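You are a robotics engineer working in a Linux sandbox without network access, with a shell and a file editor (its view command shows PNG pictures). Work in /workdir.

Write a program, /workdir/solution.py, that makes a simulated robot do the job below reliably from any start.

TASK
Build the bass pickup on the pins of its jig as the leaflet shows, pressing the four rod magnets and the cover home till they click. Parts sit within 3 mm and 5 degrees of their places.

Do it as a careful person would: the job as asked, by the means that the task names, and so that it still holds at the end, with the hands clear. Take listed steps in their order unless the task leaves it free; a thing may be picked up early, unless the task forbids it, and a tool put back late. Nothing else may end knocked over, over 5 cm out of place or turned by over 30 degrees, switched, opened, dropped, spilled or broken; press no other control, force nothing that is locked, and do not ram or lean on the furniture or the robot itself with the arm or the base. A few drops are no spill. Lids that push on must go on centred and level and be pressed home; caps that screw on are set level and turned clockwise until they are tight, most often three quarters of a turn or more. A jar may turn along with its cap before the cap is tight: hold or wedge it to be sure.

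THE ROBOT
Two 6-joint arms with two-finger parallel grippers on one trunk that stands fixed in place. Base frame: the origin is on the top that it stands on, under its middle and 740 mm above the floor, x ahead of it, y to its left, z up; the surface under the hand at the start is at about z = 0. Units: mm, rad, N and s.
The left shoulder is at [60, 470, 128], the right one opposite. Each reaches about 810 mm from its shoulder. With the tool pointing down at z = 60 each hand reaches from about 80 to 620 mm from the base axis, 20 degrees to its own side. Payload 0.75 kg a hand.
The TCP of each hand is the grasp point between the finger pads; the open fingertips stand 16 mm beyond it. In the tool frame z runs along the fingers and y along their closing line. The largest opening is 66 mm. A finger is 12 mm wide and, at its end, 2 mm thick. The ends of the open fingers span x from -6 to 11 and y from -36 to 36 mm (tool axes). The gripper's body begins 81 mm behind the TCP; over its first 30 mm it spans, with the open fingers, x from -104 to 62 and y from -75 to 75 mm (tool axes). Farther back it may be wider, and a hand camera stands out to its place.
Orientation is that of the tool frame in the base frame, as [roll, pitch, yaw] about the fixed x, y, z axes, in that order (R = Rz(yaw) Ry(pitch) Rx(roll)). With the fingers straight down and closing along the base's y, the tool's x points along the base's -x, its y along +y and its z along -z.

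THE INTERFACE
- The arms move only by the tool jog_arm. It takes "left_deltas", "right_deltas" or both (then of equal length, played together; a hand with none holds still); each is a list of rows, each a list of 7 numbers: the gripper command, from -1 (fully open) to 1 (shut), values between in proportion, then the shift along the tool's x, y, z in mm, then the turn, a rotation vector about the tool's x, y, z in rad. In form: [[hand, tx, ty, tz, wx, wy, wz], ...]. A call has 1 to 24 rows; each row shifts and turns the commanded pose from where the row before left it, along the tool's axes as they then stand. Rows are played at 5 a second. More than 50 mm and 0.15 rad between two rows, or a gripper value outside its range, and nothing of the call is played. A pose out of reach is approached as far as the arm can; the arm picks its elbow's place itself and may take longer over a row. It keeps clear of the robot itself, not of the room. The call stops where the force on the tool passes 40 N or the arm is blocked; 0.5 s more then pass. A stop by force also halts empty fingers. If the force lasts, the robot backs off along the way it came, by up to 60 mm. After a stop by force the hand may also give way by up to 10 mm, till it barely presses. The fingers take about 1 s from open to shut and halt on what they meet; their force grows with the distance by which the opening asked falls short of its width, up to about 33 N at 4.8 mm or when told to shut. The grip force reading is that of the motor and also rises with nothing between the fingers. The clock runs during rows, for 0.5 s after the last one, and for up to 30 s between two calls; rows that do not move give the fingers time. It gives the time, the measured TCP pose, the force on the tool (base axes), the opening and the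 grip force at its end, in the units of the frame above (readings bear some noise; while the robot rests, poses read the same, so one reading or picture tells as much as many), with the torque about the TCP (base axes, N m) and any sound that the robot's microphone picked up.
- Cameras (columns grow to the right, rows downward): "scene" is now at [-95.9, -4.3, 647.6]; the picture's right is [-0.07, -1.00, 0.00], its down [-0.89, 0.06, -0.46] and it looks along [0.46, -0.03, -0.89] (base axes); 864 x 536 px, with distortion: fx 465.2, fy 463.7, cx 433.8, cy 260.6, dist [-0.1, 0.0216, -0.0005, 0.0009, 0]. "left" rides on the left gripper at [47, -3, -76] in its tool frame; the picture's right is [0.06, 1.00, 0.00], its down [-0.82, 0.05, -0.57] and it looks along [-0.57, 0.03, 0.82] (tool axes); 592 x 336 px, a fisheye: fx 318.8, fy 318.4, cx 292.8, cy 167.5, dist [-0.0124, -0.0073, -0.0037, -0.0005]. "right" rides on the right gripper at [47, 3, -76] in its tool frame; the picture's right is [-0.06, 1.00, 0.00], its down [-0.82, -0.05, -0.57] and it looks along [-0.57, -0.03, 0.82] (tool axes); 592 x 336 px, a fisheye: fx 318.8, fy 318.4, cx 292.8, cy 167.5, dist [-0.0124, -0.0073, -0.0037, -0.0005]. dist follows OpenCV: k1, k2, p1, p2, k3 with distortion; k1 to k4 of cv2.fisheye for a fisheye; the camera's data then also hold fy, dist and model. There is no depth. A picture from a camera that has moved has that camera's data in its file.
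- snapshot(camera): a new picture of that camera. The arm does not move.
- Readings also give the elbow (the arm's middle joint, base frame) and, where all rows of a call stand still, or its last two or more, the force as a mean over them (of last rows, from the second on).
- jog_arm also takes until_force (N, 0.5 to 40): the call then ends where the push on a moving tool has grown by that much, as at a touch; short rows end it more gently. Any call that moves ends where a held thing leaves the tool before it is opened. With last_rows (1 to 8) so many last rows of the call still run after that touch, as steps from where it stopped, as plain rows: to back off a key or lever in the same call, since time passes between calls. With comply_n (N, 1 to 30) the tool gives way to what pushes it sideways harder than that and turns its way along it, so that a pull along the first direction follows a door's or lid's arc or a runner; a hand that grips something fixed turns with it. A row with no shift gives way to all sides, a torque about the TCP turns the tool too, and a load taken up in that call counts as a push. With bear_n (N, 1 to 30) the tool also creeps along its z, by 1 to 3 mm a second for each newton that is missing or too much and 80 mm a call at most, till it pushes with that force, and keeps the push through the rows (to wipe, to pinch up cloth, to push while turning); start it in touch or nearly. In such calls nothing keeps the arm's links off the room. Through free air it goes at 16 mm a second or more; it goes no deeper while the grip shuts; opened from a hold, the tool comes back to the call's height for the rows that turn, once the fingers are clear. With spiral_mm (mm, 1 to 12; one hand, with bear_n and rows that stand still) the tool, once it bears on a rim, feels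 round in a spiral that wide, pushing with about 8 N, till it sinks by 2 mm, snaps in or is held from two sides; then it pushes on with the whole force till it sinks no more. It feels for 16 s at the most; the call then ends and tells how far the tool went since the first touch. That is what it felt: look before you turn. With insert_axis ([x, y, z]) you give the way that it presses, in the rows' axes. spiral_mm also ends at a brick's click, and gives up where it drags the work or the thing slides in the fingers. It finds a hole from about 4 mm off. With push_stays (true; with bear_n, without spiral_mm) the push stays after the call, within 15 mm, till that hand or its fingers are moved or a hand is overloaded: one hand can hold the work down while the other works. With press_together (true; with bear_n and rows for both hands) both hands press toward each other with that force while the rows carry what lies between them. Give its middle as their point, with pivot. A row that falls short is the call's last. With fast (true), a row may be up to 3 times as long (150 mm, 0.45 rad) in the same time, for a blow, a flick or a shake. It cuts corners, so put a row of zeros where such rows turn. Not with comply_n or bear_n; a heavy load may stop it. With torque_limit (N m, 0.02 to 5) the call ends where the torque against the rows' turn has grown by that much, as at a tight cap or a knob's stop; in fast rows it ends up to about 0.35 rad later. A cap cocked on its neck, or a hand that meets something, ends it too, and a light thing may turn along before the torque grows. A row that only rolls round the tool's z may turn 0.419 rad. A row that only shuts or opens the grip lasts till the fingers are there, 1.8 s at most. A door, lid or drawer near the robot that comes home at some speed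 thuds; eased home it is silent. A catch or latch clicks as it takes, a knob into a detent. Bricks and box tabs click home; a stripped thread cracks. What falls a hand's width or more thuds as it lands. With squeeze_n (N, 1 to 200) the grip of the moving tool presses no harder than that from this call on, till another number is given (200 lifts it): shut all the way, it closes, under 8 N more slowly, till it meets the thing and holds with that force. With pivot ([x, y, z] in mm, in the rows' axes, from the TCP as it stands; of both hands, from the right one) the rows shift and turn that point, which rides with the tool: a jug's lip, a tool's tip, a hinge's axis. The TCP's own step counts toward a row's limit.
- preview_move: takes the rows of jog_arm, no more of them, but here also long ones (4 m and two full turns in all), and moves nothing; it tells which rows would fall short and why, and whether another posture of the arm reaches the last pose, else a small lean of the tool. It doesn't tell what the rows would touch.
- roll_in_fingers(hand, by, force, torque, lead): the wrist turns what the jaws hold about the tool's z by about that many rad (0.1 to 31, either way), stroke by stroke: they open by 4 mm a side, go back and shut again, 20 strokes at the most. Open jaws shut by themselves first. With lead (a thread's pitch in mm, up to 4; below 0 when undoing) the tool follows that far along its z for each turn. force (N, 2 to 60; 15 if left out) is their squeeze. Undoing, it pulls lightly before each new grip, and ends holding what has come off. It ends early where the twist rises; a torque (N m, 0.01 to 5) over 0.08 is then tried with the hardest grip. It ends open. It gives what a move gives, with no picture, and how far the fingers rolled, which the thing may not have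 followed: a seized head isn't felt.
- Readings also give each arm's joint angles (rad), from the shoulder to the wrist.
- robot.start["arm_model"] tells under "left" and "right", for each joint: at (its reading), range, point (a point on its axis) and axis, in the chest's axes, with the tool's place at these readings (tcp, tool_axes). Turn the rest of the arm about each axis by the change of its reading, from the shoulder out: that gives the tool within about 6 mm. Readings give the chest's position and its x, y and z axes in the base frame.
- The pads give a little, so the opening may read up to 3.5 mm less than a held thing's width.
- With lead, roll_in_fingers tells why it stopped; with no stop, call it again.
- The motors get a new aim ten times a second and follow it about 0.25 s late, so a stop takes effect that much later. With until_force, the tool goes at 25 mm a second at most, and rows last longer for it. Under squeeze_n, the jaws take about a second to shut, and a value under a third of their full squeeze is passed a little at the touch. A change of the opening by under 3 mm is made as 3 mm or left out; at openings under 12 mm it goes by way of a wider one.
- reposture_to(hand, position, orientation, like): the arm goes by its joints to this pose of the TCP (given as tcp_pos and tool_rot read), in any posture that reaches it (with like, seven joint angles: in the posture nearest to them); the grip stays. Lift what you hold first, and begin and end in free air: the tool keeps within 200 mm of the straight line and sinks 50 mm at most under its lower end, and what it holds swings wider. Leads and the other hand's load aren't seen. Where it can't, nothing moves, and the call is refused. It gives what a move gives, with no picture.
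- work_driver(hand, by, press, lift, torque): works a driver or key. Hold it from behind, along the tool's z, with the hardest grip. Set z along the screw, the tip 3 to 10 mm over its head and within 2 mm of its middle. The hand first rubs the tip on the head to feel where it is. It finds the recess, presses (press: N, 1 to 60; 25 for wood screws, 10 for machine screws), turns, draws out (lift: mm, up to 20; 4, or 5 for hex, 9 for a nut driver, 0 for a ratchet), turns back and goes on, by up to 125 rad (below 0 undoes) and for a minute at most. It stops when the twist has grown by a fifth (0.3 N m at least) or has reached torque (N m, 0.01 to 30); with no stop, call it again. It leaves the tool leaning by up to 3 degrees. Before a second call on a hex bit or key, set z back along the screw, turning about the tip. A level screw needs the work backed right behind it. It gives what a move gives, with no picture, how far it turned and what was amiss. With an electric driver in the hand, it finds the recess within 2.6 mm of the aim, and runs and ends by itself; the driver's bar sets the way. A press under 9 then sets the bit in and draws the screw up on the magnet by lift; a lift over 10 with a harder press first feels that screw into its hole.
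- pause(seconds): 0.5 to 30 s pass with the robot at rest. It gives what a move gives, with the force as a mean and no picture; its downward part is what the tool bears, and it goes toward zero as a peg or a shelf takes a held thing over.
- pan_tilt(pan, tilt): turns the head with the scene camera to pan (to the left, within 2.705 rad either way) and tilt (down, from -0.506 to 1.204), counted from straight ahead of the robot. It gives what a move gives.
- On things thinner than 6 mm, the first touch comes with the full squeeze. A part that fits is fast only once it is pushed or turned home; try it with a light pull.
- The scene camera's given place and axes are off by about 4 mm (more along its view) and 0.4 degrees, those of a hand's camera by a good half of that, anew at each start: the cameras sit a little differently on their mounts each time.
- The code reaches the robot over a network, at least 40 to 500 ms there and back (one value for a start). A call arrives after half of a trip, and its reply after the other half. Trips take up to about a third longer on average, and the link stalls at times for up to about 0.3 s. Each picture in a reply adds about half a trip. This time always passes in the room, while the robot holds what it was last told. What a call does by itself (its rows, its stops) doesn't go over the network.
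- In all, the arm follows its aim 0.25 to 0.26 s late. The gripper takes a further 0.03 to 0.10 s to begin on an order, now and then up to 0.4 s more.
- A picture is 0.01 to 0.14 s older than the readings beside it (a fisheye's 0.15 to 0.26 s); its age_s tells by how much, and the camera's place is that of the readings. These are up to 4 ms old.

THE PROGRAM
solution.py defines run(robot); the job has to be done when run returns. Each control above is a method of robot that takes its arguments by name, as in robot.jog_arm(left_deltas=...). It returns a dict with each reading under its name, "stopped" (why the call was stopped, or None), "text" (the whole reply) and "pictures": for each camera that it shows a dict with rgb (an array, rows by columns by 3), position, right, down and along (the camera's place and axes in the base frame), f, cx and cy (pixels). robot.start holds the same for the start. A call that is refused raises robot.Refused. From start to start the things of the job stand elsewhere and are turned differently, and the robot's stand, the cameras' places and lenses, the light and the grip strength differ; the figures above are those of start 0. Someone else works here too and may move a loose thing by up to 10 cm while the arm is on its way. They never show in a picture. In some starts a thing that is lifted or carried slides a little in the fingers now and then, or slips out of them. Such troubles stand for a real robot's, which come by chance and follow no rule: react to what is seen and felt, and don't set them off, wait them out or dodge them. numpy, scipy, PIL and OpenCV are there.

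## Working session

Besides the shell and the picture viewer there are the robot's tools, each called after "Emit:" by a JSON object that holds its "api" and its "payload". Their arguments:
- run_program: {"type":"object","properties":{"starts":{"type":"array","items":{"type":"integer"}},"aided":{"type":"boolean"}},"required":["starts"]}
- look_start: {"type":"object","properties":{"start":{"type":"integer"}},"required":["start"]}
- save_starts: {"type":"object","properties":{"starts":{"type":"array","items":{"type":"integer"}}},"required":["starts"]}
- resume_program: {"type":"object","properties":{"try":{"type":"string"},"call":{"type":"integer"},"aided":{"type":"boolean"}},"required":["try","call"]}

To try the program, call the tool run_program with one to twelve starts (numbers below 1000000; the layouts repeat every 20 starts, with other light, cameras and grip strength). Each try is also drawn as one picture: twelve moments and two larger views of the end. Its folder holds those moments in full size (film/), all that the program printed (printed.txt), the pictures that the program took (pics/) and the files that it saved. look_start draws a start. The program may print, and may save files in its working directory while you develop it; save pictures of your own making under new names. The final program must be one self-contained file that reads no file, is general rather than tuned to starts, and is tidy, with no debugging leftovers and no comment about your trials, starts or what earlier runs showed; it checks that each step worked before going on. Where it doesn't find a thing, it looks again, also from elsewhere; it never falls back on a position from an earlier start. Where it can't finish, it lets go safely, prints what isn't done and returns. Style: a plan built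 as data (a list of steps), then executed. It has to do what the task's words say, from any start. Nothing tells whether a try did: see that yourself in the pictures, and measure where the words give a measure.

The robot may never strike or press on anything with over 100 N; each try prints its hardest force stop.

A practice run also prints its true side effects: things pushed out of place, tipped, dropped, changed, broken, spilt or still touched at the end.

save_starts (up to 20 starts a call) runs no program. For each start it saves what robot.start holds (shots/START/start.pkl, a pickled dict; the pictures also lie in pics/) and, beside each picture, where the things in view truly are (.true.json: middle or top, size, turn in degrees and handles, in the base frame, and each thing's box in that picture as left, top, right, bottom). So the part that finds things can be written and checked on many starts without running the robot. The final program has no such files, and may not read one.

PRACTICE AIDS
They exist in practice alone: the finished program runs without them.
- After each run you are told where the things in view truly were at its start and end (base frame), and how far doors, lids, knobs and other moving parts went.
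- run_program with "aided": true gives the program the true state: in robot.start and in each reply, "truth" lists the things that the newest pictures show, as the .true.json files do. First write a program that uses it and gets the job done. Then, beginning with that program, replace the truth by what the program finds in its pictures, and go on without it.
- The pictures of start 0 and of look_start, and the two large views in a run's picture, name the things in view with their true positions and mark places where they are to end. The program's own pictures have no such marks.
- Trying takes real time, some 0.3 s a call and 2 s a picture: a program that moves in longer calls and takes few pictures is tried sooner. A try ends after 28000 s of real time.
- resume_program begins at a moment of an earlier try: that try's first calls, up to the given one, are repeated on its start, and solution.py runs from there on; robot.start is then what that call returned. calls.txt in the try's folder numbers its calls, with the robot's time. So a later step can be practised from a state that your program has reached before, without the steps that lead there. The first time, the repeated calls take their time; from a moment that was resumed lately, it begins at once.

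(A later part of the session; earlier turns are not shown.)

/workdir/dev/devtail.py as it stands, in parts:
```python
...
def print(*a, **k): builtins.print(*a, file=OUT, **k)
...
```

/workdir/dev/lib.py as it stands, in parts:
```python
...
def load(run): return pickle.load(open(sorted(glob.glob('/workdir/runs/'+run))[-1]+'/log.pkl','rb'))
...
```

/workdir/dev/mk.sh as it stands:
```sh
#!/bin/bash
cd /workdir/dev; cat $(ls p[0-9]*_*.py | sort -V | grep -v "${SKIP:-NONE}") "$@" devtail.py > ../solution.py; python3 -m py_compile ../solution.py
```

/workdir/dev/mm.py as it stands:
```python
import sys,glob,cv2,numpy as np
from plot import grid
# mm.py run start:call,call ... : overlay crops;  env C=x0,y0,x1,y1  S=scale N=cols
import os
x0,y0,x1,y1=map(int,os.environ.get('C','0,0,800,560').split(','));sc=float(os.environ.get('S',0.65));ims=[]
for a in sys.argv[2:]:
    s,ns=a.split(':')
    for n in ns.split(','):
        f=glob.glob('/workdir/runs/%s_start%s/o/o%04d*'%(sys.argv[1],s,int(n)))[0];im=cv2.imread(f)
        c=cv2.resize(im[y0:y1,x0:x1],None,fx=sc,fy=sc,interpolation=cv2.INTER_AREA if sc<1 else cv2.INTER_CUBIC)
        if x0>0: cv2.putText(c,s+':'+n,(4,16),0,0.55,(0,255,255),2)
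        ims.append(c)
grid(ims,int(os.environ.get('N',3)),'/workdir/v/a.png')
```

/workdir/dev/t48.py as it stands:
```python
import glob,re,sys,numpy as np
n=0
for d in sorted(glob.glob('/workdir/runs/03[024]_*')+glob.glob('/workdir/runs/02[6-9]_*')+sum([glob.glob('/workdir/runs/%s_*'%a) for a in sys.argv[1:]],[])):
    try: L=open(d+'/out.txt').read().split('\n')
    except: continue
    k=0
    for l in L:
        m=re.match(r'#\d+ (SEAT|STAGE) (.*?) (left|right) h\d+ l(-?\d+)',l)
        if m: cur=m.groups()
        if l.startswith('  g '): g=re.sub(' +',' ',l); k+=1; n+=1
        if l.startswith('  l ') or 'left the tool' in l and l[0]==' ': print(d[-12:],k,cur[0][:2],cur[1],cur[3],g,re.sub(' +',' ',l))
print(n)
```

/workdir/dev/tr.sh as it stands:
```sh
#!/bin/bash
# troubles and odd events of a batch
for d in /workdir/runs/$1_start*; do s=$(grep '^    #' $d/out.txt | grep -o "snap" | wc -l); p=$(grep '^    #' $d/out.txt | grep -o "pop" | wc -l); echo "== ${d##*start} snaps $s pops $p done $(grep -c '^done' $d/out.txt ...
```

```bash
cd /workdir/dev; python3 t48.py 037 | cut -c1-170 | tail -45; grep -c "" /workdir/runs/034_start129/calls.txt; sed -n 630,645p /workdir/runs/034_start129/calls.txt | cut -c1-160
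```

```text
028_start106 4 SE magnet -40  g 8.0 [ 2.5 0. 16.8]  l #378 m0.46 slid [-0.6 -0.3 1.9 0.4]
028_start118 6 SE magnet -40  g 7.8 [ 3.1 0. 16.1]  l #381 m0.53 slid [-1.6 -0.2 3.1 -5.9]
030_start100 4 SE magnet -35  g 7.8 [ 2.9 -0. 15.7]  l #245 m0.63 slid [-0.9 -0.1 1.8 -0.2]
030_start100 7 SE coil -20  g 23.9 [ 8.4 0. 18.8]  l #387 m0.80 slid [ 0.7 -0.3 -1.9 1.6]
030_start104 5 SE magnet -40  g 8.0 [ 2.7 0. 15.4]  l #295 m0.57 slid [ 1.5 0. -1. -0.1]
030_start104 5 SE magnet -40  g 8.0 [ 2.7 0. 15.4]  l #303 m0.56 slid [ 1. 0. -1.4 -0.5]
030_start104 6 SE magnet -40  g 8.0 [ 2.6 0. 15.3]  l #399 m0.59 slid [ 1.7 0.1 -1.4 -0.5]
030_start104 7 SE magnet -40  g 8.0 [ 2.9 0. 16.1]  l #482 m0.54 slid [ 1.6 0. -1.5 4.6]
030_start104 7 SE magnet -40  g 8.0 [ 2.9 0. 16.1]  l #488 m0.67 slid [ 1.5 -0. -0.6 0.2]
030_start104 7 SE magnet -40  g 8.0 [ 2.9 0. 16.1]  l #498 m0.56 slid [ 0.9 -0. -1.2 -2.2]
030_start104 7 SE magnet -40  g 8.0 [ 2.9 0. 16.1]  l #506 m0.42 slid [-1.8 0.2 2.8 2.1]
030_start105 2 SE magnet -40  g 7.9 [ 2.5 0. 15.7]  l #120 m0.65 slid [-0.9 0. 1.3 0.3]
032_start108 8 SE magnet -40  g 8.0 [ 3.5 -0. 16.4]  l #401 m0.59 slid [-2.2 0.1 -0.3 -8.5]
032_start109 4 SE magnet -35  g 8.1 [ 6.3 -0. 16. ]  l #451 m0.69 slid [ 0.8 0. -2.4 -0.8]
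032_start111 8 SE short plate 0  g 24.9 [ 4.3 -0. 14.3]  l #420 m0.83 slid [-0.2 0. 2.3 0.1]
032_start114 3 SE magnet -35  g 8.2 [ 1.7 0. 16. ]  l #210 m0.45 slid [1.4 0.4 1.9 5.4]
032_start114 3 SE magnet -35  g 8.2 [ 1.7 0. 16. ]  l #230 m0.45 slid [ 0.1 -0.1 3.2 9. ]
032_start115 8 SE short plate 0  g 24.8 [ 3.5 0. 13.4]  l #460 m0.89 slid [ 0. -0. 1.6 0.1]
032_start116 9 SE coil -10  g 23.9 [ 5.7 -0. 19.5]  l #431 m0.83 slid [ 0.4 -0.1 3.3 -1. ]
032_start116 10 SE short plate 0  g 24.8 [ 2.4 -0. 13. ]  l #491 m0.85 slid [-0.1 0. 1.5 0.4]
032_start119 2 SE magnet -40  g 8.0 [ 3.1 0. 16.6]  l #117 m0.70 slid [-0.7 -0.1 1.4 0. ]
032_start121 1 SE long plate 10  g 30.8 [ 1.7 0. 13.3]  l #67 m0.84 slid [-0.6 0. 2.5 0.6]
032_start121 6 SE magnet -40  g 8.0 [ 1.6 0. 15.8]  l #332 m0.54 slid [1.3 0.1 2. 5.6]
034_start120 1 SE long plate 20  g 30.8 [ 1.7 -0. 12.4]  l #64 m0.79 slid [-1.4 -0. 4. 0.9]
034_start124 3 SE magnet -35  g 8.1 [ 3.3 0. 15.3]  l #161 m0.67 slid [-3.6 0.2 1.5 -0.5]
034_start125 3 SE magnet -35  g 8.0 [ 0.8 0. 16.8]  l #174 m0.57 slid [-2.2 -0.3 2.9 -4.7]
034_start126 4 SE magnet -40  g 8.0 [ 0.5 0. 16.9]  l #229 m0.57 slid [-1.3 0.1 2.5 0.3]
034_start129 1 SE long plate 20  g 30.7 [ 0.3 -0. 12. ]  l #72 m0.78 slid [-0.6 0.1 6. 1.5]
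034_start129 12 SE short plate 20  g 24.8 [ 0.1 -0. 13.9]  #640 the held thing left the tool; the comman {}
034_start133 4 SE magnet -40  g 7.8 [ 1.9 -0. 15.9]  l #241 m0.58 slid [-0.8 -0.3 1.8 -4.6]
034_start133 9 SE cover 0  g 31.0 [ 3.6 -0. 19.4]  l #577 m0.90 slid [-1.5 -0. -0.7 -8.6]
034_start137 4 SE magnet -35  g 8.1 [ 1.9 0. 16. ]  l #229 m0.58 slid [-1.3 -0.1 2.8 -4.1]
034_start138 7 SE coil 0  g 24.0 [ 4.2 0. 18.7]  l #368 m0.88 slid [-0.4 -0.2 2.2 0.1]
037_start120 1 SE long plate 20  g 30.8 [ 1.4 0. 11.7]  l #66 m0.81 slid [-0.3 -0. 2.8 0.6]
037_start120 7 SE coil -20  g 23.8 [10.2 -0. 18.6]  l #376 m0.75 slid [ 0.7 0. -1.5 1.2]
037_start121 3 SE magnet -35  g 8.0 [ 1.9 0. 16. ]  l #181 m0.62 slid [-1.4 -0.4 3.4 -4.9]
037_start121 3 SE magnet -35  g 8.0 [ 1.9 0. 16. ]  l #193 m0.60 slid [-0.7 0. 1.6 -2.1]
037_start121 9 SE coil 0  g 24.0 [ 3.5 -0. 18.2]  l #560 m0.79 slid [-0.1 0.4 2.7 -0.6]
037_start121 12 SE cover 10  g 31.2 [ 0.3 -0. 20.6]  l #773 m0.86 slid [-0.5 -0. 2.4 0.1]
384
1070
630 906.0 s jog_arm
631 907.1 s jog_arm
632 908.2 s jog_arm
633 908.3 s snapshot
634 911.2 s jog_arm
635 912.7 s jog_arm
636 912.9 s snapshot
637 913.5 s preview_move
638 918.9 s jog_arm
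639 924.4 s jog_arm
640 927.0 s jog_arm
641 927.1 s preview_move
642 932.4 s jog_arm
643 933.6 s pause
644 933.8 s snapshot
645 941.2 s pan_tilt
```

```bash
cd /workdir/dev; ./mk.sh
```

```text
(no output)
```

Emit:
{"api": "run_program", "payload": {"starts": [140,141,142,143,144,145,146,147,148,149,150,151], "aided": true}}

```text
start 140: the program ran to its end; ended at 843 s after 562 calls; force stops 0; side effects: none; picture: runs/038_start140/film.png
truly, at the start (base frame, mm): long bobbin plate middle [326.0, 187.0, 17.0], turned -94.0 degrees; copper coil middle [407.0, 69.0, 6.0], turned -7.0 degrees; short bobbin plate middle [406.0, 181.0, 17.0], turned -94.0 degrees; rod magnet middle [297.0, 49.0, 5.0], turned 12.0 degrees; rod magnet middle [460.0, -171.0, 5.0], turned -114.0 degrees; rod magnet middle [459.0, -259.0, 5.0], turned -48.0 degrees; rod magnet middle [516.0, -124.0, 5.0], turned -24.0 degrees; oval pickup cover middle [184.0, 5.0, 8.0], turned -115.0 degrees; ribbed parts board middle [366.0, 184.0, 8.0], turned -94.0 degrees; magnet rack middle [430.0, -279.0, 7.0], turned -51.0 degrees; leaflet middle [657.0, -37.0, 133.0], turned -95.0 degrees
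truly, at the end (base frame, mm): long bobbin plate middle [370.0, -70.0, 31.0], turned 90.0 degrees; short bobbin plate middle [371.0, -70.0, 44.0], turned 90.0 degrees; rod magnet middle [370.0, -98.0, 40.0], turned -45.0 degrees; rod magnet middle [370.0, -60.0, 40.0], turned -46.0 degrees; rod magnet middle [370.0, -79.0, 40.0], turned -30.0 degrees; rod magnet middle [370.0, -41.0, 40.0], turned -90.0 degrees; oval pickup cover middle [370.0, -70.0, 40.0], turned -89.0 degrees; magnet rack middle [428.0, -280.0, 7.0], turned -51.0 degrees; ribbed parts board middle [364.0, 185.0, 8.0], turned -94.0 degrees

start 141: the program ran to its end; ended at 909 s after 600 calls; force stops 0; side effects: none; picture: runs/038_start141/film.png
truly, at the start (base frame, mm): long bobbin plate middle [273.0, 143.0, 17.0], turned -57.0 degrees; copper coil middle [546.0, -268.0, 6.0], turned -32.0 degrees; short bobbin plate middle [340.0, 187.0, 17.0], turned -57.0 degrees; rod magnet middle [357.0, 25.0, 5.0], turned -97.0 degrees; rod magnet middle [283.0, -261.0, 5.0], turned 67.0 degrees; rod magnet middle [206.0, 17.0, 5.0], turned 113.0 degrees; rod magnet middle [399.0, -90.0, 5.0], turned 164.0 degrees; oval pickup cover middle [98.0, -78.0, 8.0], turned 55.0 degrees; ribbed parts board middle [307.0, 165.0, 8.0], turned -57.0 degrees; leaflet middle [539.0, 32.0, 133.0], turned -86.0 degrees; magnet rack middle [200.0, -290.0, 7.0], turned -90.0 degrees
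truly, at the end (base frame, mm): long bobbin plate middle [270.0, -70.0, 31.0], turned 90.0 degrees; short bobbin plate middle [271.0, -70.0, 44.0], turned 90.0 degrees; rod magnet middle [270.0, -60.0, 40.0], turned -73.0 degrees; rod magnet middle [270.0, -41.0, 40.0], turned -70.0 degrees; rod magnet middle [270.0, -98.0, 40.0], turned -76.0 degrees; rod magnet middle [270.0, -79.0, 40.0], turned -16.0 degrees; oval pickup cover middle [270.0, -70.0, 40.0], turned 91.0 degrees; magnet rack middle [200.0, -290.0, 7.0], turned -90.0 degrees; ribbed parts board middle [307.0, 165.0, 8.0], turned -57.0 degrees

start 142: the program ran to its end; ended at 751 s after 509 calls; force stops 0; side effects: none; picture: runs/038_start142/film.png
truly, at the start (base frame, mm): long bobbin plate middle [306.0, 349.0, 17.0], turned -116.0 degrees; copper coil middle [464.0, 75.0, 6.0], turned -161.0 degrees; short bobbin plate middle [378.0, 314.0, 17.0], turned -116.0 degrees; rod magnet middle [173.0, 76.0, 5.0], turned 43.0 degrees; rod magnet middle [197.0, -41.0, 5.0], turned 16.0 degrees; rod magnet middle [209.0, 74.0, 5.0], turned -26.0 degrees; rod magnet middle [283.0, 64.0, 5.0], turned 39.0 degrees; oval pickup cover middle [406.0, -77.0, 8.0], turned 40.0 degrees; ribbed parts board middle [342.0, 332.0, 8.0], turned -116.0 degrees; magnet rack middle [300.0, -140.0, 7.0], turned -90.0 degrees
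truly, at the end (base frame, mm): long bobbin plate middle [370.0, 80.0, 31.0], turned -90.0 degrees; short bobbin plate middle [370.0, 79.0, 44.0], turned 90.0 degrees; rod magnet middle [370.0, 108.0, 40.0], turned -104.0 degrees; rod magnet middle [370.0, 70.0, 40.0], turned -91.0 degrees; rod magnet middle [370.0, 51.0, 40.0], turned -120.0 degrees; rod magnet middle [370.0, 89.0, 40.0], turned -135.0 degrees; oval pickup cover middle [370.0, 80.0, 40.0], turned 90.0 degrees; ribbed parts board middle [342.0, 332.0, 8.0], turned -116.0 degrees; magnet rack middle [300.0, -140.0, 7.0], turned -90.0 degrees

start 143: the program ran to its end; ended at 736 s after 514 calls; force stops 0; side effects: none; picture: runs/038_start143/film.png
truly, at the start (base frame, mm): long bobbin plate middle [195.0, 182.0, 17.0], turned -59.0 degrees; copper coil middle [320.0, -325.0, 6.0], turned 59.0 degrees; short bobbin plate middle [263.0, 223.0, 17.0], turned -59.0 degrees; rod magnet middle [183.0, 49.0, 5.0], turned 47.0 degrees; rod magnet middle [327.0, -178.0, 5.0], turned 63.0 degrees; rod magnet middle [215.0, -422.0, 5.0], turned 156.0 degrees; rod magnet middle [47.0, -221.0, 5.0], turned -6.0 degrees; oval pickup cover middle [131.0, -163.0, 8.0], turned -10.0 degrees; leaflet middle [492.0, 14.0, 133.0], turned -95.0 degrees; ribbed parts board middle [229.0, 203.0, 8.0], turned -59.0 degrees; magnet rack middle [200.0, -290.0, 7.0], turned -90.0 degrees
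truly, at the end (base frame, mm): long bobbin plate middle [270.0, -70.0, 31.0], turned 90.0 degrees; copper coil middle [271.0, -69.0, 38.0], turned 90.0 degrees; short bobbin plate middle [270.0, -70.0, 44.0], turned -89.0 degrees; rod magnet middle [270.0, -79.0, 40.0], turned -75.0 degrees; rod magnet middle [270.0, -60.0, 40.0], turned -60.0 degrees; rod magnet middle [270.0, -41.0, 40.0], turned -75.0 degrees; rod magnet middle [270.0, -98.0, 40.0], turned -29.0 degrees; oval pickup cover middle [270.0, -70.0, 40.0], turned 90.0 degrees; magnet rack middle [200.0, -290.0, 7.0], turned -90.0 degrees; ribbed parts board middle [229.0, 203.0, 8.0], turned -59.0 degrees

start 144: the program ran to its end; ended at 765 s after 552 calls; force stops 0; side effects: none; picture: runs/038_start144/film.png
truly, at the start (base frame, mm): long bobbin plate middle [286.0, 248.0, 17.0], turned -62.0 degrees; copper coil middle [343.0, -136.0, 6.0], turned 15.0 degrees; short bobbin plate middle [357.0, 285.0, 17.0], turned -62.0 degrees; rod magnet middle [274.0, -308.0, 5.0], turned 43.0 degrees; rod magnet middle [164.0, -46.0, 5.0], turned 147.0 degrees; rod magnet middle [451.0, 99.0, 5.0], turned 33.0 degrees; rod magnet middle [440.0, -72.0, 5.0], turned -55.0 degrees; oval pickup cover middle [406.0, 71.0, 8.0], turned -90.0 degrees; ribbed parts board middle [322.0, 266.0, 8.0], turned -62.0 degrees; leaflet middle [593.0, 9.0, 133.0], turned -86.0 degrees; magnet rack middle [250.0, -190.0, 7.0], turned -90.0 degrees
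truly, at the end (base frame, mm): long bobbin plate middle [320.0, 30.0, 31.0], turned -90.0 degrees; short bobbin plate middle [320.0, 29.0, 44.0], turned -90.0 degrees; rod magnet middle [320.0, 58.0, 40.0], turned -90.0 degrees; rod magnet middle [320.0, 20.0, 40.0], turned -90.0 degrees; rod magnet middle [320.0, 1.0, 40.0], turned -90.0 degrees; rod magnet middle [320.0, 39.0, 40.0], turned -147.0 degrees; oval pickup cover middle [320.0, 30.0, 40.0], turned 90.0 degrees; ribbed parts board middle [322.0, 266.0, 8.0], turned -62.0 degrees; magnet rack middle [250.0, -190.0, 7.0], turned -90.0 degrees

start 145: the program ran to its end; ended at 1072 s after 754 calls; force stops 0; side effects: none; picture: runs/038_start145/film.png
truly, at the start (base frame, mm): long bobbin plate middle [149.0, 248.0, 17.0], turned -109.0 degrees; copper coil middle [246.0, -130.0, 6.0], turned -86.0 degrees; short bobbin plate middle [224.0, 221.0, 17.0], turned -109.0 degrees; rod magnet middle [121.0, 44.0, 5.0], turned -122.0 degrees; rod magnet middle [291.0, -31.0, 5.0], turned -177.0 degrees; rod magnet middle [454.0, -242.0, 5.0], turned 112.0 degrees; rod magnet middle [155.0, -79.0, 5.0], turned 73.0 degrees; oval pickup cover middle [345.0, -268.0, 8.0], turned 86.0 degrees; leaflet middle [462.0, 128.0, 133.0], turned -77.0 degrees; magnet rack middle [150.0, -190.0, 7.0], turned -90.0 degrees; ribbed parts board middle [186.0, 234.0, 8.0], turned -109.0 degrees
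truly, at the end (base frame, mm): long bobbin plate middle [220.0, 30.0, 31.0], turned 90.0 degrees; short bobbin plate middle [220.0, 30.0, 44.0], turned -90.0 degrees; rod magnet middle [220.0, 39.0, 40.0], turned -44.0 degrees; rod magnet middle [220.0, 20.0, 40.0], turned -73.0 degrees; rod magnet middle [220.0, 1.0, 40.0], turned -74.0 degrees; rod magnet middle [220.0, 58.0, 40.0], turned -104.0 degrees; oval pickup cover middle [220.0, 30.0, 40.0], turned 90.0 degrees; ribbed parts board middle [187.0, 234.0, 8.0], turned -109.0 degrees; magnet rack middle [150.0, -190.0, 7.0], turned -90.0 degrees; leaflet middle [462.0, 128.0, 133.0], turned -77.0 degrees

start 146: the program ran to its end; ended at 832 s after 499 calls; force stops 0; side effects: none; picture: runs/038_start146/film.png
truly, at the start (base frame, mm): long bobbin plate middle [120.0, 211.0, 17.0], turned -109.0 degrees; copper coil middle [284.0, -224.0, 6.0], turned 166.0 degrees; short bobbin plate middle [196.0, 185.0, 17.0], turned -109.0 degrees; rod magnet middle [136.0, -109.0, 5.0], turned 83.0 degrees; rod magnet middle [311.0, -301.0, 5.0], turned 77.0 degrees; rod magnet middle [310.0, -395.0, 5.0], turned -12.0 degrees; rod magnet middle [205.0, -343.0, 5.0], turned -128.0 degrees; oval pickup cover middle [312.0, -130.0, 8.0], turned 123.0 degrees; leaflet middle [463.0, 50.0, 133.0], turned -90.0 degrees; ribbed parts board middle [158.0, 198.0, 8.0], turned -109.0 degrees; magnet rack middle [150.0, -240.0, 7.0], turned -90.0 degrees
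truly, at the end (base frame, mm): long bobbin plate middle [220.0, -20.0, 31.0], turned -90.0 degrees; short bobbin plate middle [220.0, -19.0, 44.0], turned -90.0 degrees; rod magnet middle [220.0, -10.0, 40.0], turned -75.0 degrees; rod magnet middle [220.0, -29.0, 40.0], turned -75.0 degrees; rod magnet middle [220.0, 9.0, 40.0], turned -45.0 degrees; rod magnet middle [220.0, -48.0, 40.0], turned -15.0 degrees; oval pickup cover middle [220.0, -20.0, 40.0], turned -90.0 degrees; magnet rack middle [150.0, -240.0, 7.0], turned -90.0 degrees; ribbed parts board middle [158.0, 198.0, 8.0], turned -109.0 degrees

start 147: the program ran to its end; ended at 790 s after 576 calls; force stops 0; side effects: none; picture: runs/038_start147/film.png
truly, at the start (base frame, mm): long bobbin plate middle [249.0, 256.0, 17.0], turned -112.0 degrees; copper coil middle [103.0, 12.0, 6.0], turned 9.0 degrees; short bobbin plate middle [323.0, 226.0, 17.0], turned -112.0 degrees; rod magnet middle [357.0, -100.0, 5.0], turned -18.0 degrees; rod magnet middle [447.0, -261.0, 5.0], turned -115.0 degrees; rod magnet middle [293.0, -132.0, 5.0], turned -65.0 degrees; rod magnet middle [179.0, 41.0, 5.0], turned 173.0 degrees; oval pickup cover middle [310.0, -217.0, 8.0], turned -98.0 degrees; leaflet middle [536.0, 55.0, 133.0], turned -90.0 degrees; magnet rack middle [200.0, -190.0, 7.0], turned -90.0 degrees; ribbed parts board middle [286.0, 241.0, 8.0], turned -112.0 degrees
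truly, at the end (base frame, mm): long bobbin plate middle [270.0, 30.0, 31.0], turned -90.0 degrees; short bobbin plate middle [270.0, 29.0, 44.0], turned 91.0 degrees; rod magnet middle [270.0, 20.0, 40.0], turned -13.0 degrees; rod magnet middle [270.0, 58.0, 40.0], turned -45.0 degrees; rod magnet middle [270.0, 39.0, 40.0], turned -75.0 degrees; rod magnet middle [270.0, 1.0, 40.0], turned -102.0 degrees; oval pickup cover middle [270.0, 30.0, 40.0], turned -90.0 degrees; ribbed parts board middle [286.0, 241.0, 8.0], turned -112.0 degrees; magnet rack middle [200.0, -190.0, 7.0], turned -90.0 degrees

start 148: the program ran to its end; ended at 849 s after 597 calls; force stops 0; side effects: none; picture: runs/038_start148/film.png
truly, at the start (base frame, mm): long bobbin plate middle [157.0, 194.0, 17.0], turned -93.0 degrees; copper coil middle [397.0, -377.0, 6.0], turned -30.0 degrees; short bobbin plate middle [237.0, 189.0, 17.0], turned -93.0 degrees; rod magnet middle [183.0, -226.0, 5.0], turned -86.0 degrees; rod magnet middle [186.0, 69.0, 5.0], turned 148.0 degrees; rod magnet middle [61.0, -303.0, 5.0], turned -145.0 degrees; rod magnet middle [195.0, -327.0, 5.0], turned -127.0 degrees; oval pickup cover middle [330.0, -190.0, 8.0], turned -98.0 degrees; ribbed parts board middle [197.0, 191.0, 8.0], turned -93.0 degrees; magnet rack middle [250.0, -240.0, 7.0], turned -90.0 degrees; leaflet middle [587.0, 49.0, 133.0], turned -82.0 degrees
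truly, at the end (base frame, mm): long bobbin plate middle [320.0, -20.0, 31.0], turned -90.0 degrees; copper coil middle [321.0, -19.0, 38.0], turned 91.0 degrees; short bobbin plate middle [320.0, -19.0, 44.0], turned -89.0 degrees; rod magnet middle [320.0, -10.0, 40.0], turned -59.0 degrees; rod magnet middle [320.0, -29.0, 40.0], turned -71.0 degrees; rod magnet middle [320.0, -48.0, 40.0], turned -89.0 degrees; rod magnet middle [320.0, 9.0, 40.0], turned -29.0 degrees; oval pickup cover middle [320.0, -20.0, 40.0], turned -90.0 degrees; magnet rack middle [250.0, -240.0, 7.0], turned -90.0 degrees; ribbed parts board middle [197.0, 191.0, 8.0], turned -93.0 degrees

start 149: the program ran to its end; ended at 1327 s after 878 calls; force stops 0; side effects: none; picture: runs/038_start149/film.png
truly, at the start (base frame, mm): long bobbin plate middle [274.0, 154.0, 17.0], turned -105.0 degrees; copper coil middle [273.0, -164.0, 6.0], turned 142.0 degrees; short bobbin plate middle [352.0, 133.0, 17.0], turned -105.0 degrees; rod magnet middle [480.0, -53.0, 5.0], turned -84.0 degrees; rod magnet middle [259.0, -13.0, 5.0], turned -91.0 degrees; rod magnet middle [446.0, -94.0, 5.0], turned 138.0 degrees; rod magnet middle [181.0, -77.0, 5.0], turned -89.0 degrees; oval pickup cover middle [439.0, -235.0, 8.0], turned -122.0 degrees; ribbed parts board middle [313.0, 143.0, 8.0], turned -105.0 degrees; magnet rack middle [300.0, -290.0, 7.0], turned -90.0 degrees; leaflet middle [625.0, -143.0, 133.0], turned -89.0 degrees
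truly, at the end (base frame, mm): long bobbin plate middle [370.0, -70.0, 31.0], turned 90.0 degrees; copper coil middle [370.0, -69.0, 38.0], turned -89.0 degrees; short bobbin plate middle [371.0, -69.0, 44.0], turned 91.0 degrees; rod magnet middle [370.0, -41.0, 40.0], turned -103.0 degrees; rod magnet middle [370.0, -79.0, 40.0], turned -73.0 degrees; rod magnet middle [370.0, -60.0, 40.0], turned -88.0 degrees; rod magnet middle [370.0, -98.0, 40.0], turned -44.0 degrees; oval pickup cover middle [370.0, -70.0, 40.0], turned 90.0 degrees; magnet rack middle [300.0, -290.0, 7.0], turned -90.0 degrees; ribbed parts board middle [313.0, 143.0, 8.0], turned -105.0 degrees

start 150: the program ran to its end; ended at 2473 s after 1569 calls; force stops 0; side effects: none; picture: runs/038_start150/film.png
truly, at the start (base frame, mm): long bobbin plate middle [165.0, 255.0, 17.0], turned -53.0 degrees; copper coil middle [151.0, 64.0, 6.0], turned -46.0 degrees; short bobbin plate middle [229.0, 303.0, 17.0], turned -53.0 degrees; rod magnet middle [371.0, -154.0, 5.0], turned -16.0 degrees; rod magnet middle [104.0, -276.0, 5.0], turned -172.0 degrees; rod magnet middle [163.0, -84.0, 5.0], turned 40.0 degrees; rod magnet middle [277.0, -311.0, 5.0], turned 29.0 degrees; oval pickup cover middle [286.0, -128.0, 8.0], turned 91.0 degrees; magnet rack middle [200.0, -190.0, 7.0], turned -90.0 degrees; leaflet middle [529.0, 111.0, 133.0], turned -91.0 degrees; ribbed parts board middle [197.0, 279.0, 8.0], turned -53.0 degrees
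truly, at the end (base frame, mm): long bobbin plate middle [320.0, -213.0, 13.0], turned 92.0 degrees; copper coil middle [151.0, 64.0, 6.0], turned -46.0 degrees; short bobbin plate middle [229.0, 303.0, 17.0], turned -53.0 degrees; rod magnet middle [294.0, 180.0, 5.0], turned 90.0 degrees; rod magnet middle [104.0, -276.0, 5.0], turned -172.0 degrees; rod magnet middle [352.0, -176.0, 5.0], turned -149.0 degrees; rod magnet middle [321.0, -243.0, 10.0], turned 24.0 degrees; oval pickup cover middle [286.0, -128.0, 8.0], turned 91.0 degrees; ribbed parts board middle [197.0, 279.0, 8.0], turned -53.0 degrees; magnet rack middle [200.0, -190.0, 7.0], turned -90.0 degrees

start 151: the program ran to its end; ended at 719 s after 518 calls; force stops 0; side effects: none; picture: runs/038_start151/film.png
truly, at the start (base frame, mm): long bobbin plate middle [240.0, 242.0, 17.0], turned -98.0 degrees; copper coil middle [174.0, -3.0, 6.0], turned 81.0 degrees; short bobbin plate middle [319.0, 230.0, 17.0], turned -98.0 degrees; rod magnet middle [429.0, 68.0, 5.0], turned 132.0 degrees; rod magnet middle [58.0, -100.0, 5.0], turned -123.0 degrees; rod magnet middle [307.0, 100.0, 5.0], turned 85.0 degrees; rod magnet middle [382.0, -319.0, 5.0], turned -22.0 degrees; oval pickup cover middle [166.0, -298.0, 8.0], turned 89.0 degrees; ribbed parts board middle [279.0, 236.0, 8.0], turned -98.0 degrees; magnet rack middle [250.0, -240.0, 7.0], turned -90.0 degrees; leaflet middle [595.0, -6.0, 133.0], turned -93.0 degrees
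truly, at the end (base frame, mm): long bobbin plate middle [320.0, -20.0, 31.0], turned 90.0 degrees; copper coil middle [320.0, -21.0, 38.0], turned 90.0 degrees; short bobbin plate middle [320.0, -20.0, 44.0], turned 90.0 degrees; rod magnet middle [320.0, -10.0, 40.0], turned -63.0 degrees; rod magnet middle [320.0, -29.0, 40.0], turned -59.0 degrees; rod magnet middle [320.0, -48.0, 40.0], turned -64.0 degrees; rod magnet middle [320.0, 9.0, 40.0], turned -30.0 degrees; oval pickup cover middle [320.0, -20.0, 40.0], turned 90.0 degrees; magnet rack middle [250.0, -240.0, 7.0], turned -90.0 degrees; ribbed parts board middle [279.0, 236.0, 8.0], turned -98.0 degrees
```

```bash
cd /workdir/dev; ./tr.sh 038 10
```

```text
== 140 snaps 5 pops 0 done 8
== 141 snaps 5 pops 0 done 8
== 142 snaps 5 pops 0 done 8
== 143 snaps 5 pops 0 done 8
magnet 4: the magnet is not where it was
== 144 snaps 5 pops 0 done 8
== 145 snaps 5 pops 1 done 8
magnet 3: the magnet is not where it was
a part was pressed again and again, but its click was not heard
 #402 {'heard': 'pop'}
== 146 snaps 5 pops 0 done 8
coil: the right arm did not arrive: stopped in row 5 (right hand): the held thing left the tool; the commanded pose is now the measured one
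 #308 the held thing left the tool; the comman {}
== 147 snaps 5 pops 0 done 8
== 148 snaps 5 pops 0 done 8
== 149 snaps 6 pops 2 done 8
a part was pressed again and again, but its click was not heard
 #424 {'heard': 'pop'}
 #681 {'heard': 'pop'}
== 150 snaps 0 pops 0 done 1
2 magnet 1: the magnet does not go into its seat
2 magnet 1: the magnet is not where it was
5 magnet 1: the magnet does not go into its seat
magnet 1: the magnet is not where it was
2 magnet 1: the magnet does not go into its seat
stopped: gave up after 12 attempts (the magnet does not go into its seat); not done: magnet 1, magnet 2, magnet 3, magnet 4, coil, short plate, cover 
== 151 snaps 5 pops 0 done 8
magnet 3: the magnet is not where it was
```

```bash
cd /workdir/dev; head -60 /workdir/runs/038_start150/out.txt | cut -c1-170
```

```text
cal left 0.88 0.93 0.77 0.80 [-1.1 -0.2  0.2  0.4  0.7 -1.5  1.7 -0.2  2.1 -0.   0.2  0.1]
cal right 0.89 0.70 0.78 0.95 0.91 [ 0.1  0.4 -0.8 -1.   2.4  0.2  0.8  0.3 -6.  -0.1  0.  -0. ]
#50 SEAT long plate left h307 l0 r0.0 a0 g14 e0 cost 0.3 at [161. 255.  16.]
  s #52 long p m0.89 [ 0.2 -0.4 -0.1 -0.4]
  s #52 parts  m0.98 [ 0.6 -0.5 -0.4 -0.5]
  s #52 short  m0.81 [ 0.4 -1.2 -0.4 -0.3]
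  s #54 long p m0.89 [ 0.1 -0.   0.1  0.1]
  t False 7 [-0.2 -0.1 -0.6 -0.1  0.8  0.1]
  s #62 long p m0.81 [-0.1 -0.3  0.  -0. ]
  g 31.0 [ 3.2 -0.  11.4]
  a #69 [-0.2  0.1 37.4 -0.3  0.3 -0.2] m0.81 slid [ 0.  -0.  -0.1  0.1] jig m0.97 [0.1 0.1 0.1]
  a #72 [ 0.1 -0.8 15.6 -0.2  0.2 -0.2] m0.64 slid [-0.1 -0.  -0.1  0. ] jig m0.95 [-0.1  0.   0.1]
  t True 14 [ 0.3  0.3  0.9 -0.6  0.8 -0.3] F[-6.6 14.8  6.3]
  a #87 [ 0.2  0.2  0.9 -0.6  0.  -0.3] m0.76 slid [ 0.  -0.  -0.1 -0.8] jig m0.93 [ 0.  -0.   0.2]
  s #91 long p m0.74 [ 0.2 -0.1  0.3 -0.3]
  s #91 long p m0.73 [ 0.2  0.2 -3.3 -0.2]
  c [-0.1 -0.2  0.3 -0.2  0.6 -0.3]
done: long plate onto the pins
#98 SEAT magnet right h300 l-40 r0.0 a-6 g14 e0 cost 0.9 at [ 274. -314.    5.]
  s #100 magnet m0.45 [-0.9  2.  -0.   0.2]
  s #102 magnet m0.45 [-0.5  0.7  0.8 -0.1]
  t True 9 [-0.6  0.4 -1.   0.4 -1.  -0.2] F[-3.2 -8.4  7.9]
  s #112 magnet m0.40 [-0.1  0.   0.1 -0.4]
  g 8.1 [ 0.4 -0.  17.6]
  a #119 [ 0.   0.6 34.6 -0.2 -0.1 -0. ] m0.51 slid [0.  0.  0.  0.1] jig m0.78 [ 0.4 -0.1 -0. ]
  a #122 [-0.2 -0.2 10.  -0.1  0.3 -0. ] m0.53 slid [-0.1  0.1 -0.1  0.2] jig m0.73 [ 0.2 -0.3  0.1]
  t True 10 [-0.9  1.1  1.5  0.1  0.6  0.4] F[-2.8 -5.6  9. ]
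  a #133 [-0.6  1.4  1.6  0.1  0.7  0.3] m0.53 slid [-0. -0. -0. -0.] jig m0.69 [-0.2 -0.2 -0. ]
  a #134 [-0.4  1.4  1.9  0.1  0.6  0.2] m0.55 slid [-0.  -0.  -0.  -0.1] jig m0.71 [-0.2 -0.2  0. ]
    #135  {' first touch': [-1.2, -0.5, -0.9]}
  a #137 [-0.6  0.1  0.4  0.4  1.6 -1.1] m0.52 slid [ 0.1  0.1  0.  -0.1] jig m0.69 [-0.  -0.2 -0.2]
  p 9 F[-2.2 -4.7  1.4]
  a #140 [-0.5  0.6  0.5  0.9  2.6 -1. ] m0.52 slid [ 0. -0. -0. -0.] jig m0.70 [-0.  -0.1 -0.1]
  p 12 F[-4.1 -4.7  0.7]
  a #143 [-0.5  0.4  0.3  0.6  2.4 -1. ] m0.50 slid [ 0.  0. -0. -0.] jig m0.71 [-0.  -0.1 -0. ]
  p 15 F[-4.  -6.4  3.9]
  a #146 [-1.3  0.4 -0.8  0.4  2.9 -1.1] m0.47 slid [-0.2 -0.2 -0.1  0.2] jig m0.70 [ 0.  -0.2  0. ]
  t True 2 [ 0.2 -0.2 -0.1 -0.1 -0.7  1. ]
  t False 3 [ 0.8 -0.4 -1.8 -1.7 -1.9  0.1]
  t False 3 [ 1.1 -0.1  0.5 -1.4 -1.8 -0.2]
  a #155 [-0.1  0.2  8.6 -1.   1.1 -1.2] m0.50 slid [-0.  -0.1 -0.   0. ] jig m0.57 [ 0.1 -0.2  0. ]
  a #158 [ 0.4 -0.5 10.7  0.   0.2  0. ] m0.52 slid [ 0.  -0.1  0.  -0. ] jig m0.54 [ 0.1 -0.1  0.1]
  t True 23 [-0.8  0.3  0.9 -0.2  0.3 -0. ] F[-4.2 -5.9  5.7]
  a #182 [-0.9  0.4  1.1 -0.2  0.2 -0. ] m0.50 slid [ 0.1  0.   0.1 -0.1] jig m0.77 [ 0.  -0.1 -0.1]
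  a #183 [-0.6  0.5  1.9 -0.2  0.2 -0. ] m0.51 slid [ 0.  -0.   0.  -0.1] jig m0.77 [-0.1 -0.1 -0.1]
    #184  {' first touch': [-0.2, 0.7, -0.5]}
  a #186 [-1.2  1.5  2.3  0.2  1.1 -1.1] m0.51 slid [ 0.1  0.   0.  -0.1] jig m0.66 [-0.  -0.1 -0. ]
  t True 2 [ 0.3  0.3  0.2 -1.2 -0.5 -0.3]
  t False 3 [-0.3 -0.6 -1.1 -0.6 -0.2  0.2]
  a #192 [-1.6  0.9  7.3 -0.5  0.8 -0.9] m0.51 slid [ 0.  -0.   0.  -0.1] jig m0.57 [-0.1 -0.1 -0.1]
  a #195 [ 1.3  0.  11.1  0.3 -0.1 -0. ] m0.50 slid [ 0.1 -0.   0.  -0.1] jig m0.57 [-0.1 -0.1 -0.1]
  t True 19 [-0.7  0.3  2.   0.2  0.7 -0.1] F[1.7 7.3 4.7]
  a #215 [-0.6  0.3  1.9  0.2  0.7 -0.1] m0.49 slid [ 0. -0.  0. -0.] jig m0.77 [-0.  -0.  -0.1]
  a #216 [-0.6  0.3  1.9  0.2  0.6 -0.1] m0.51 slid [ 0. -0.  0. -0.] jig m0.76 [-0.1  0.  -0.1]
    #217  {' first touch': [4.1, 1.1, -2.5]}
  a #219 [ 0.7  4.9 -1.2  0.9  2.3 -1.1] m0.44 slid [-0.9  0.   0.5  1.5] jig m0.62 [-0.1 -0.  -0.2]
  t True 2 [ 0.4 -0.  -0.4 -0.5 -0.1  0.3]
  t True 2 [ 0.   0.3 -0.4 -1.3 -0.7 -0.1]
  t True 2 [ 0.4 -0.3 -0.6 -1.3 -0.7 -0.1]
  a #226 [ 1.1  4.5  7.2 -0.4  1.6 -1.1] m0.44 slid [-0.  0. -0.  0.] jig m0.58 [ 0.   0.  -0.2]
```

View /workdir/runs/038_start150/pics/008_scene.png

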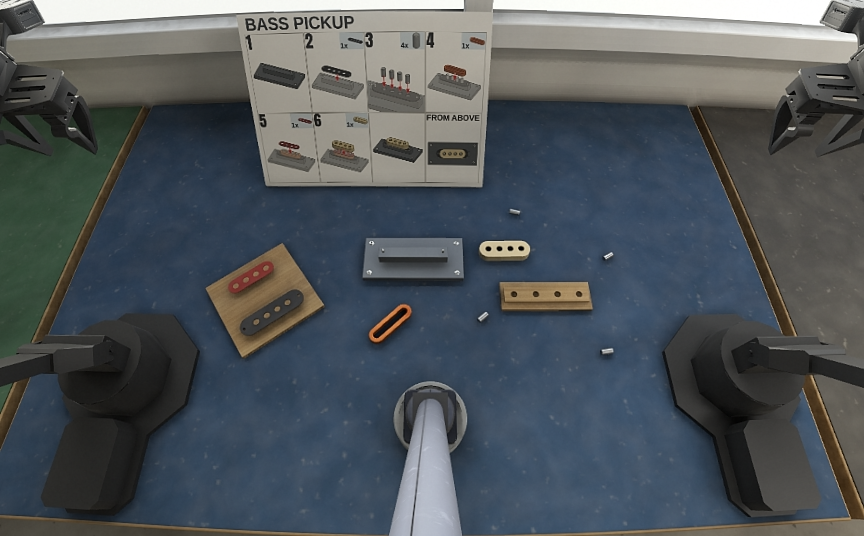

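```bash
cd /workdir/dev; cat > t60.py <<'EOF'
import sys, pickle, numpy as np
D = pickle.load(open('/workdir/runs/%s/log.pkl' % sys.argv[1], 'rb'))['log']; a, b = int(sys.argv[2]), int(sys.argv[3]); last = None
for e in D:
    if a <= e['n'] <= b and e['r'].get('truth'):
        T = [(t['name'][:5], t['centre'], t.get('foot_top_z'), t.get('turn_deg')) for t in e['r']['truth'] if t['centre'][2] > 20 and 'leaflet' not in t['name'] or any(k in t['name'] for k in sys.argv[4:])]
        s = ' | '.join('%s %s %s' % (n, ' '.join('%g' % x for x in c), ' '.join('%g' % x for x in f)) for n, c, f, y in T)
        if s != last: print(e['n'], e['name'][:4], s)
        last = s
EOF
python3 t60.py 038_start150 85 420 long | cut -c1-150 | head -50; grep -n "^#\|^mag" /workdir/runs/038_start150/out.txt | head
```

```text
85 jog_ long  270 30 32 30 34
86 jog_ long  270 29 31 30 33
88 jog_ long  270 30 31 30 32
114 jog_ long  270 30 31 30 32 | rod m 277 -309 56 49 63
116 prev long  270 30 31 30 32 | rod m 278 -308 56 49 63
117 jog_ long  270 30 31 30 32 | rod m 270 56 72 62 81
118 jog_ long  270 30 31 30 32 | rod m 271 59 73 64 83
120 jog_ long  270 30 31 30 32 | rod m 271 59 58 49 68
121 jog_ long  270 30 31 30 32 | rod m 270 59 49 39 59
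123 jog_ long  270 30 31 30 32 | rod m 270 58 43 33 52
125 jog_ long  270 30 31 30 32 | rod m 270 58 42 33 52
126 jog_ long  270 30 31 30 32 | rod m 270 58 41 31 50
127 jog_ long  270 30 31 30 32 | rod m 270 59 41 31 50
130 jog_ long  270 30 31 30 32 | rod m 271 59 41 31 50
132 jog_ long  271 31 31 30 32 | rod m 271 60 41 31 50
133 snap long  271 31 31 30 32 | rod m 271 60 40 31 50
134 snap long  271 31 31 30 32 | rod m 271 59 40 30 50
135 jog_ long  270 31 31 30 32 | rod m 270 59 40 30 49
136 jog_ long  270 30 31 30 32 | rod m 270 59 40 30 49
138 jog_ long  271 31 31 30 32 | rod m 271 59 40 30 49
139 jog_ long  270 30 31 30 33 | rod m 270 59 40 30 49
141 jog_ long  271 31 31 30 33 | rod m 271 59 40 30 49
142 jog_ long  270 30 31 30 33 | rod m 270 59 40 30 49
144 jog_ long  271 31 31 30 33 | rod m 271 59 40 30 49
145 jog_ long  271 31 31 30 32 | rod m 271 59 40 30 49
146 snap long  271 31 31 30 33 | rod m 271 59 40 30 49
147 jog_ long  271 30 37 33 40 | rod m 271 59 44 34 54
148 jog_ long  270 30 35 32 37 | rod m 270 59 42 33 52
149 jog_ long  271 30 34 32 37 | rod m 271 59 42 32 52
150 jog_ long  271 30 34 32 37 | rod m 271 59 42 32 51
151 jog_ long  271 29 37 32 41 | rod m 271 58 43 34 53
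152 jog_ long  272 30 38 34 42 | rod m 271 58 45 35 54
153 jog_ long  272 29 39 35 43 | rod m 271 58 46 36 56
154 jog_ long  272 29 42 38 45 | rod m 271 58 49 39 58
155 snap long  272 29 42 38 45 | rod m 271 58 49 39 59
156 jog_ long  272 30 52 48 56 | rod m 271 58 59 49 69
157 jog_ long  272 28 44 40 48 | rod m 271 57 51 41 61
158 snap long  272 28 44 39 48 | rod m 271 57 51 41 61
159 jog_ long  272 29 41 37 45 | rod m 271 58 48 38 57
160 jog_ long  272 30 37 33 41 | rod m 271 58 44 34 54
161 jog_ long  272 29 37 32 41 | rod m 270 58 44 34 54
163 jog_ long  272 30 37 32 41 | rod m 270 58 44 34 54
164 jog_ long  272 30 38 34 43 | rod m 271 59 45 35 55
165 jog_ long  272 30 39 34 44 | rod m 271 58 45 35 55
166 jog_ long  272 29 39 34 44 | rod m 271 58 45 35 55
167 jog_ long  272 29 39 34 44 | rod m 271 58 45 36 55
168 jog_ long  272 29 39 34 44 | rod m 271 58 46 36 55
169 jog_ long  271 29 39 34 43 | rod m 270 58 45 36 55
170 jog_ long  271 29 39 34 43 | rod m 270 58 46 36 55
171 jog_ long  271 29 38 35 42 | rod m 270 58 45 36 55
3:#50 SEAT long plate left h307 l0 r0.0 a0 g14 e0 cost 0.3 at [161. 255.  16.]
19:#98 SEAT magnet right h300 l-40 r0.0 a-6 g14 e0 cost 0.9 at [ 274. -314.    5.]
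65:magnet 1 pressed into the long plate: the magnet does not go into its seat
72:#263 SEAT magnet right h128 l-40 r0.0 a-6 g14 e0 cost 1.0 at [160. -84.   5.]
114:magnet 1 pressed into the long plate: the magnet does not go into its seat
121:#415 SEAT magnet right h270 l-40 r0.0 a-6 g14 e0 cost 0.9 at [ 352. -238.    5.]
125:magnet 1 pressed into the long plate: the magnet is not where it was
126:#429 SEAT magnet right h172 l-40 r0.0 a-6 g14 e0 cost 0.9 at [ 322. -244.    5.]
129:magnet 1 pressed into the long plate: the magnet is not where it was
130:#445 SEAT magnet right h75 l-40 r0.0 a-6 g14 e0 cost 1.3 at [ 370. -156.    5.]
```

```bash
cd /workdir/dev; C=200,130,600,480 S=1 N=3 python3 mm.py 038 150:122,133,137,146,182,215
```

```text
(no output)
```

View /workdir/v/a.png

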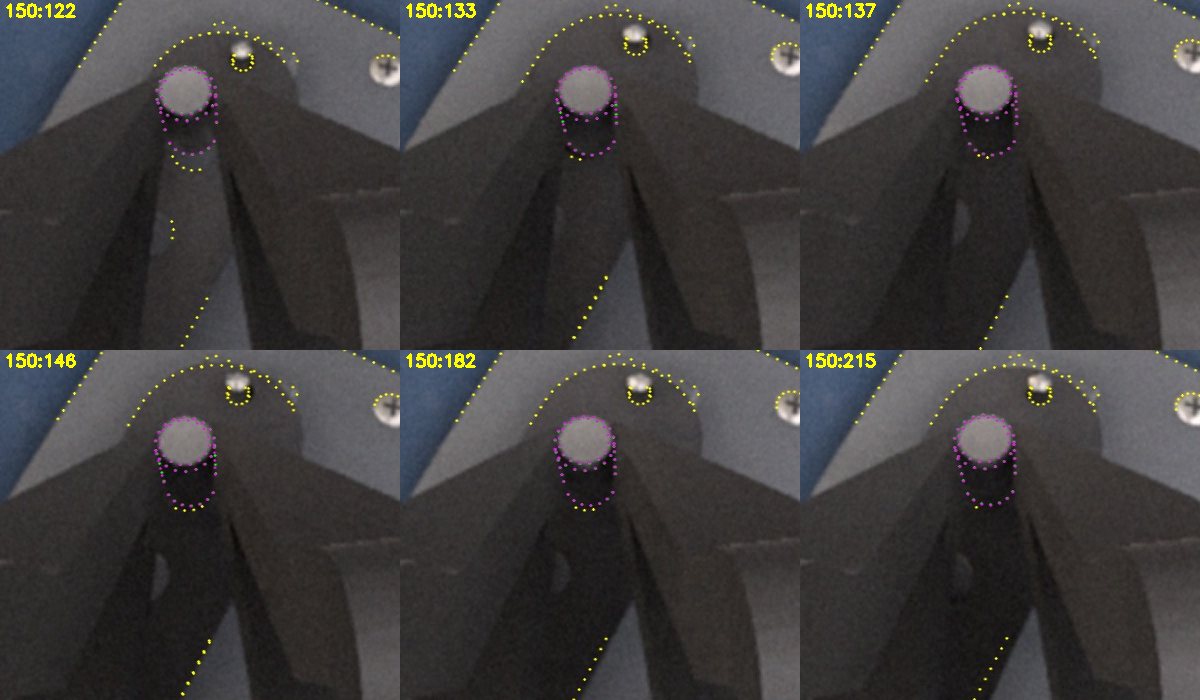

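```bash
cd /workdir/dev; python3 - <<'EOF'
import pickle
D = pickle.load(open('/workdir/runs/038_start150/log.pkl','rb'))['log']
for e in D:
    if e['n'] in (122,132,135,138,141,144):
        print(e['n'], {k:v for k,v in e['kw'].items() if 'delta' not in k})
        for t in e['r']['truth']:
            if t['centre'][2]>20 and 'leaf' not in t['name']: print('   ', {k:v for k,v in t.items() if 'box' not in k and 'handle' not in k})
        if e['n'] in (135,138): print({k:v for k,v in e['r'].items() if k not in('truth','text') and 'left' not in k and 'chest' not in k})
EOF
```

```text
122 {'camera': 'right'}
    {'name': 'long bobbin plate', 'centre': [270.0, 30.0, 31.0], 'size': [112.0, 32.0, 2.0], 'yaw': -90.0, 'tilt': 0, 'foot_top_z': [30.0, 32.0]}
    {'name': 'rod magnet', 'centre': [270.0, 59.0, 49.0], 'size': [10.0, 10.0, 19.0], 'yaw': -16.0, 'tilt': 179, 'foot_top_z': [39.0, 59.0]}
132 {}
    {'name': 'long bobbin plate', 'centre': [271.0, 31.0, 31.0], 'size': [112.0, 32.0, 2.0], 'yaw': -90.0, 'tilt': 0, 'foot_top_z': [30.0, 32.0]}
    {'name': 'rod magnet', 'centre': [271.0, 60.0, 41.0], 'size': [10.0, 10.0, 19.0], 'yaw': -15.0, 'tilt': 179, 'foot_top_z': [31.0, 50.0]}
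135 {'bear_n': 9, 'insert_axis': [-0.7602331575777653, -0.0013905985018460311, 0.6496488377232328], 'spiral_mm': 2}
    {'name': 'long bobbin plate', 'centre': [270.0, 31.0, 31.0], 'size': [112.0, 32.0, 2.0], 'yaw': -90.0, 'tilt': 0, 'foot_top_z': [30.0, 32.0]}
    {'name': 'rod magnet', 'centre': [270.0, 59.0, 40.0], 'size': [10.0, 10.0, 19.0], 'yaw': -16.0, 'tilt': 180, 'foot_top_z': [30.0, 49.0]}
{'stopped': None, 'time': 215.8, 'right_tcp_pos': [279.7, 47.9, 50.3], 'right_tool_rot': [3.107, -0.885, 2.058], 'right_ft_force': [3.3, -2.6, 13.4], 'right_mean force': [-0.16, -2.22, 10.69], 'right_wrist_torque': [0.05, 0.28, 0.4], 'right_opening': 7.9, 'right_grip_force': 29.3, 'right_joint angles': [0.923, 0.614, 0.0, 1.527, 1.112, 0.871, 1.316], 'right_elbow': [194.0, -293.1, 339.0], "right joints allow a turn about the tool's z of": [1.745, -4.363], 'the right tool went since the first touch': [-1.2, -0.5, -0.9], 'head pan, tilt': [0.0, 1.052]}
138 {'bear_n': 9, 'insert_axis': [-0.7723823109779071, -0.0050949062014270605, 0.6351374714337253]}
    {'name': 'long bobbin plate', 'centre': [271.0, 31.0, 31.0], 'size': [112.0, 32.0, 2.0], 'yaw': -90.0, 'tilt': 0, 'foot_top_z': [30.0, 32.0]}
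    {'name': 'rod magnet', 'centre': [271.0, 59.0, 40.0], 'size': [10.0, 10.0, 19.0], 'yaw': -16.0, 'tilt': 179, 'foot_top_z': [30.0, 49.0]}
{'stopped': None, 'time': 221.0, 'right_tcp_pos': [280.4, 48.1, 50.1], 'right_tool_rot': [3.081, -0.899, 2.084], 'right_ft_force': [-2.4, -10.8, 11.5], 'right_mean force': [-1.37, -10.2, 10.24], 'right_wrist_torque': [-0.03, 0.18, 0.26], 'right_opening': 8.1, 'right_grip_force': 29.9, 'right_joint angles': [0.92, 0.616, 0.0, 1.534, 1.14, 0.869, 1.274], 'right_elbow': [193.9, -293.0, 338.1], "right joints allow a turn about the tool's z of": [1.745, -4.189], 'head pan, tilt': [0.0, 1.052]}
141 {'bear_n': 12, 'insert_axis': [-0.7832812409484523, -0.014004736700098578, 0.6215097464466778]}
    {'name': 'long bobbin plate', 'centre': [271.0, 31.0, 31.0], 'size': [112.0, 32.0, 2.0], 'yaw': -90.0, 'tilt': 0, 'foot_top_z': [30.0, 33.0]}
    {'name': 'rod magnet', 'centre': [271.0, 59.0, 40.0], 'size': [10.0, 10.0, 19.0], 'yaw': -16.0, 'tilt': 179, 'foot_top_z': [30.0, 49.0]}
144 {'bear_n': 15, 'insert_axis': [-0.7804724165382706, -0.00770793544445491, 0.6251426995127564]}
    {'name': 'long bobbin plate', 'centre': [271.0, 31.0, 31.0], 'size': [112.0, 32.0, 2.0], 'yaw': -90.0, 'tilt': 0, 'foot_top_z': [30.0, 33.0]}
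    {'name': 'rod magnet', 'centre': [271.0, 59.0, 40.0], 'size': [10.0, 10.0, 19.0], 'yaw': -16.0, 'tilt': 179, 'foot_top_z': [30.0, 49.0]}
```

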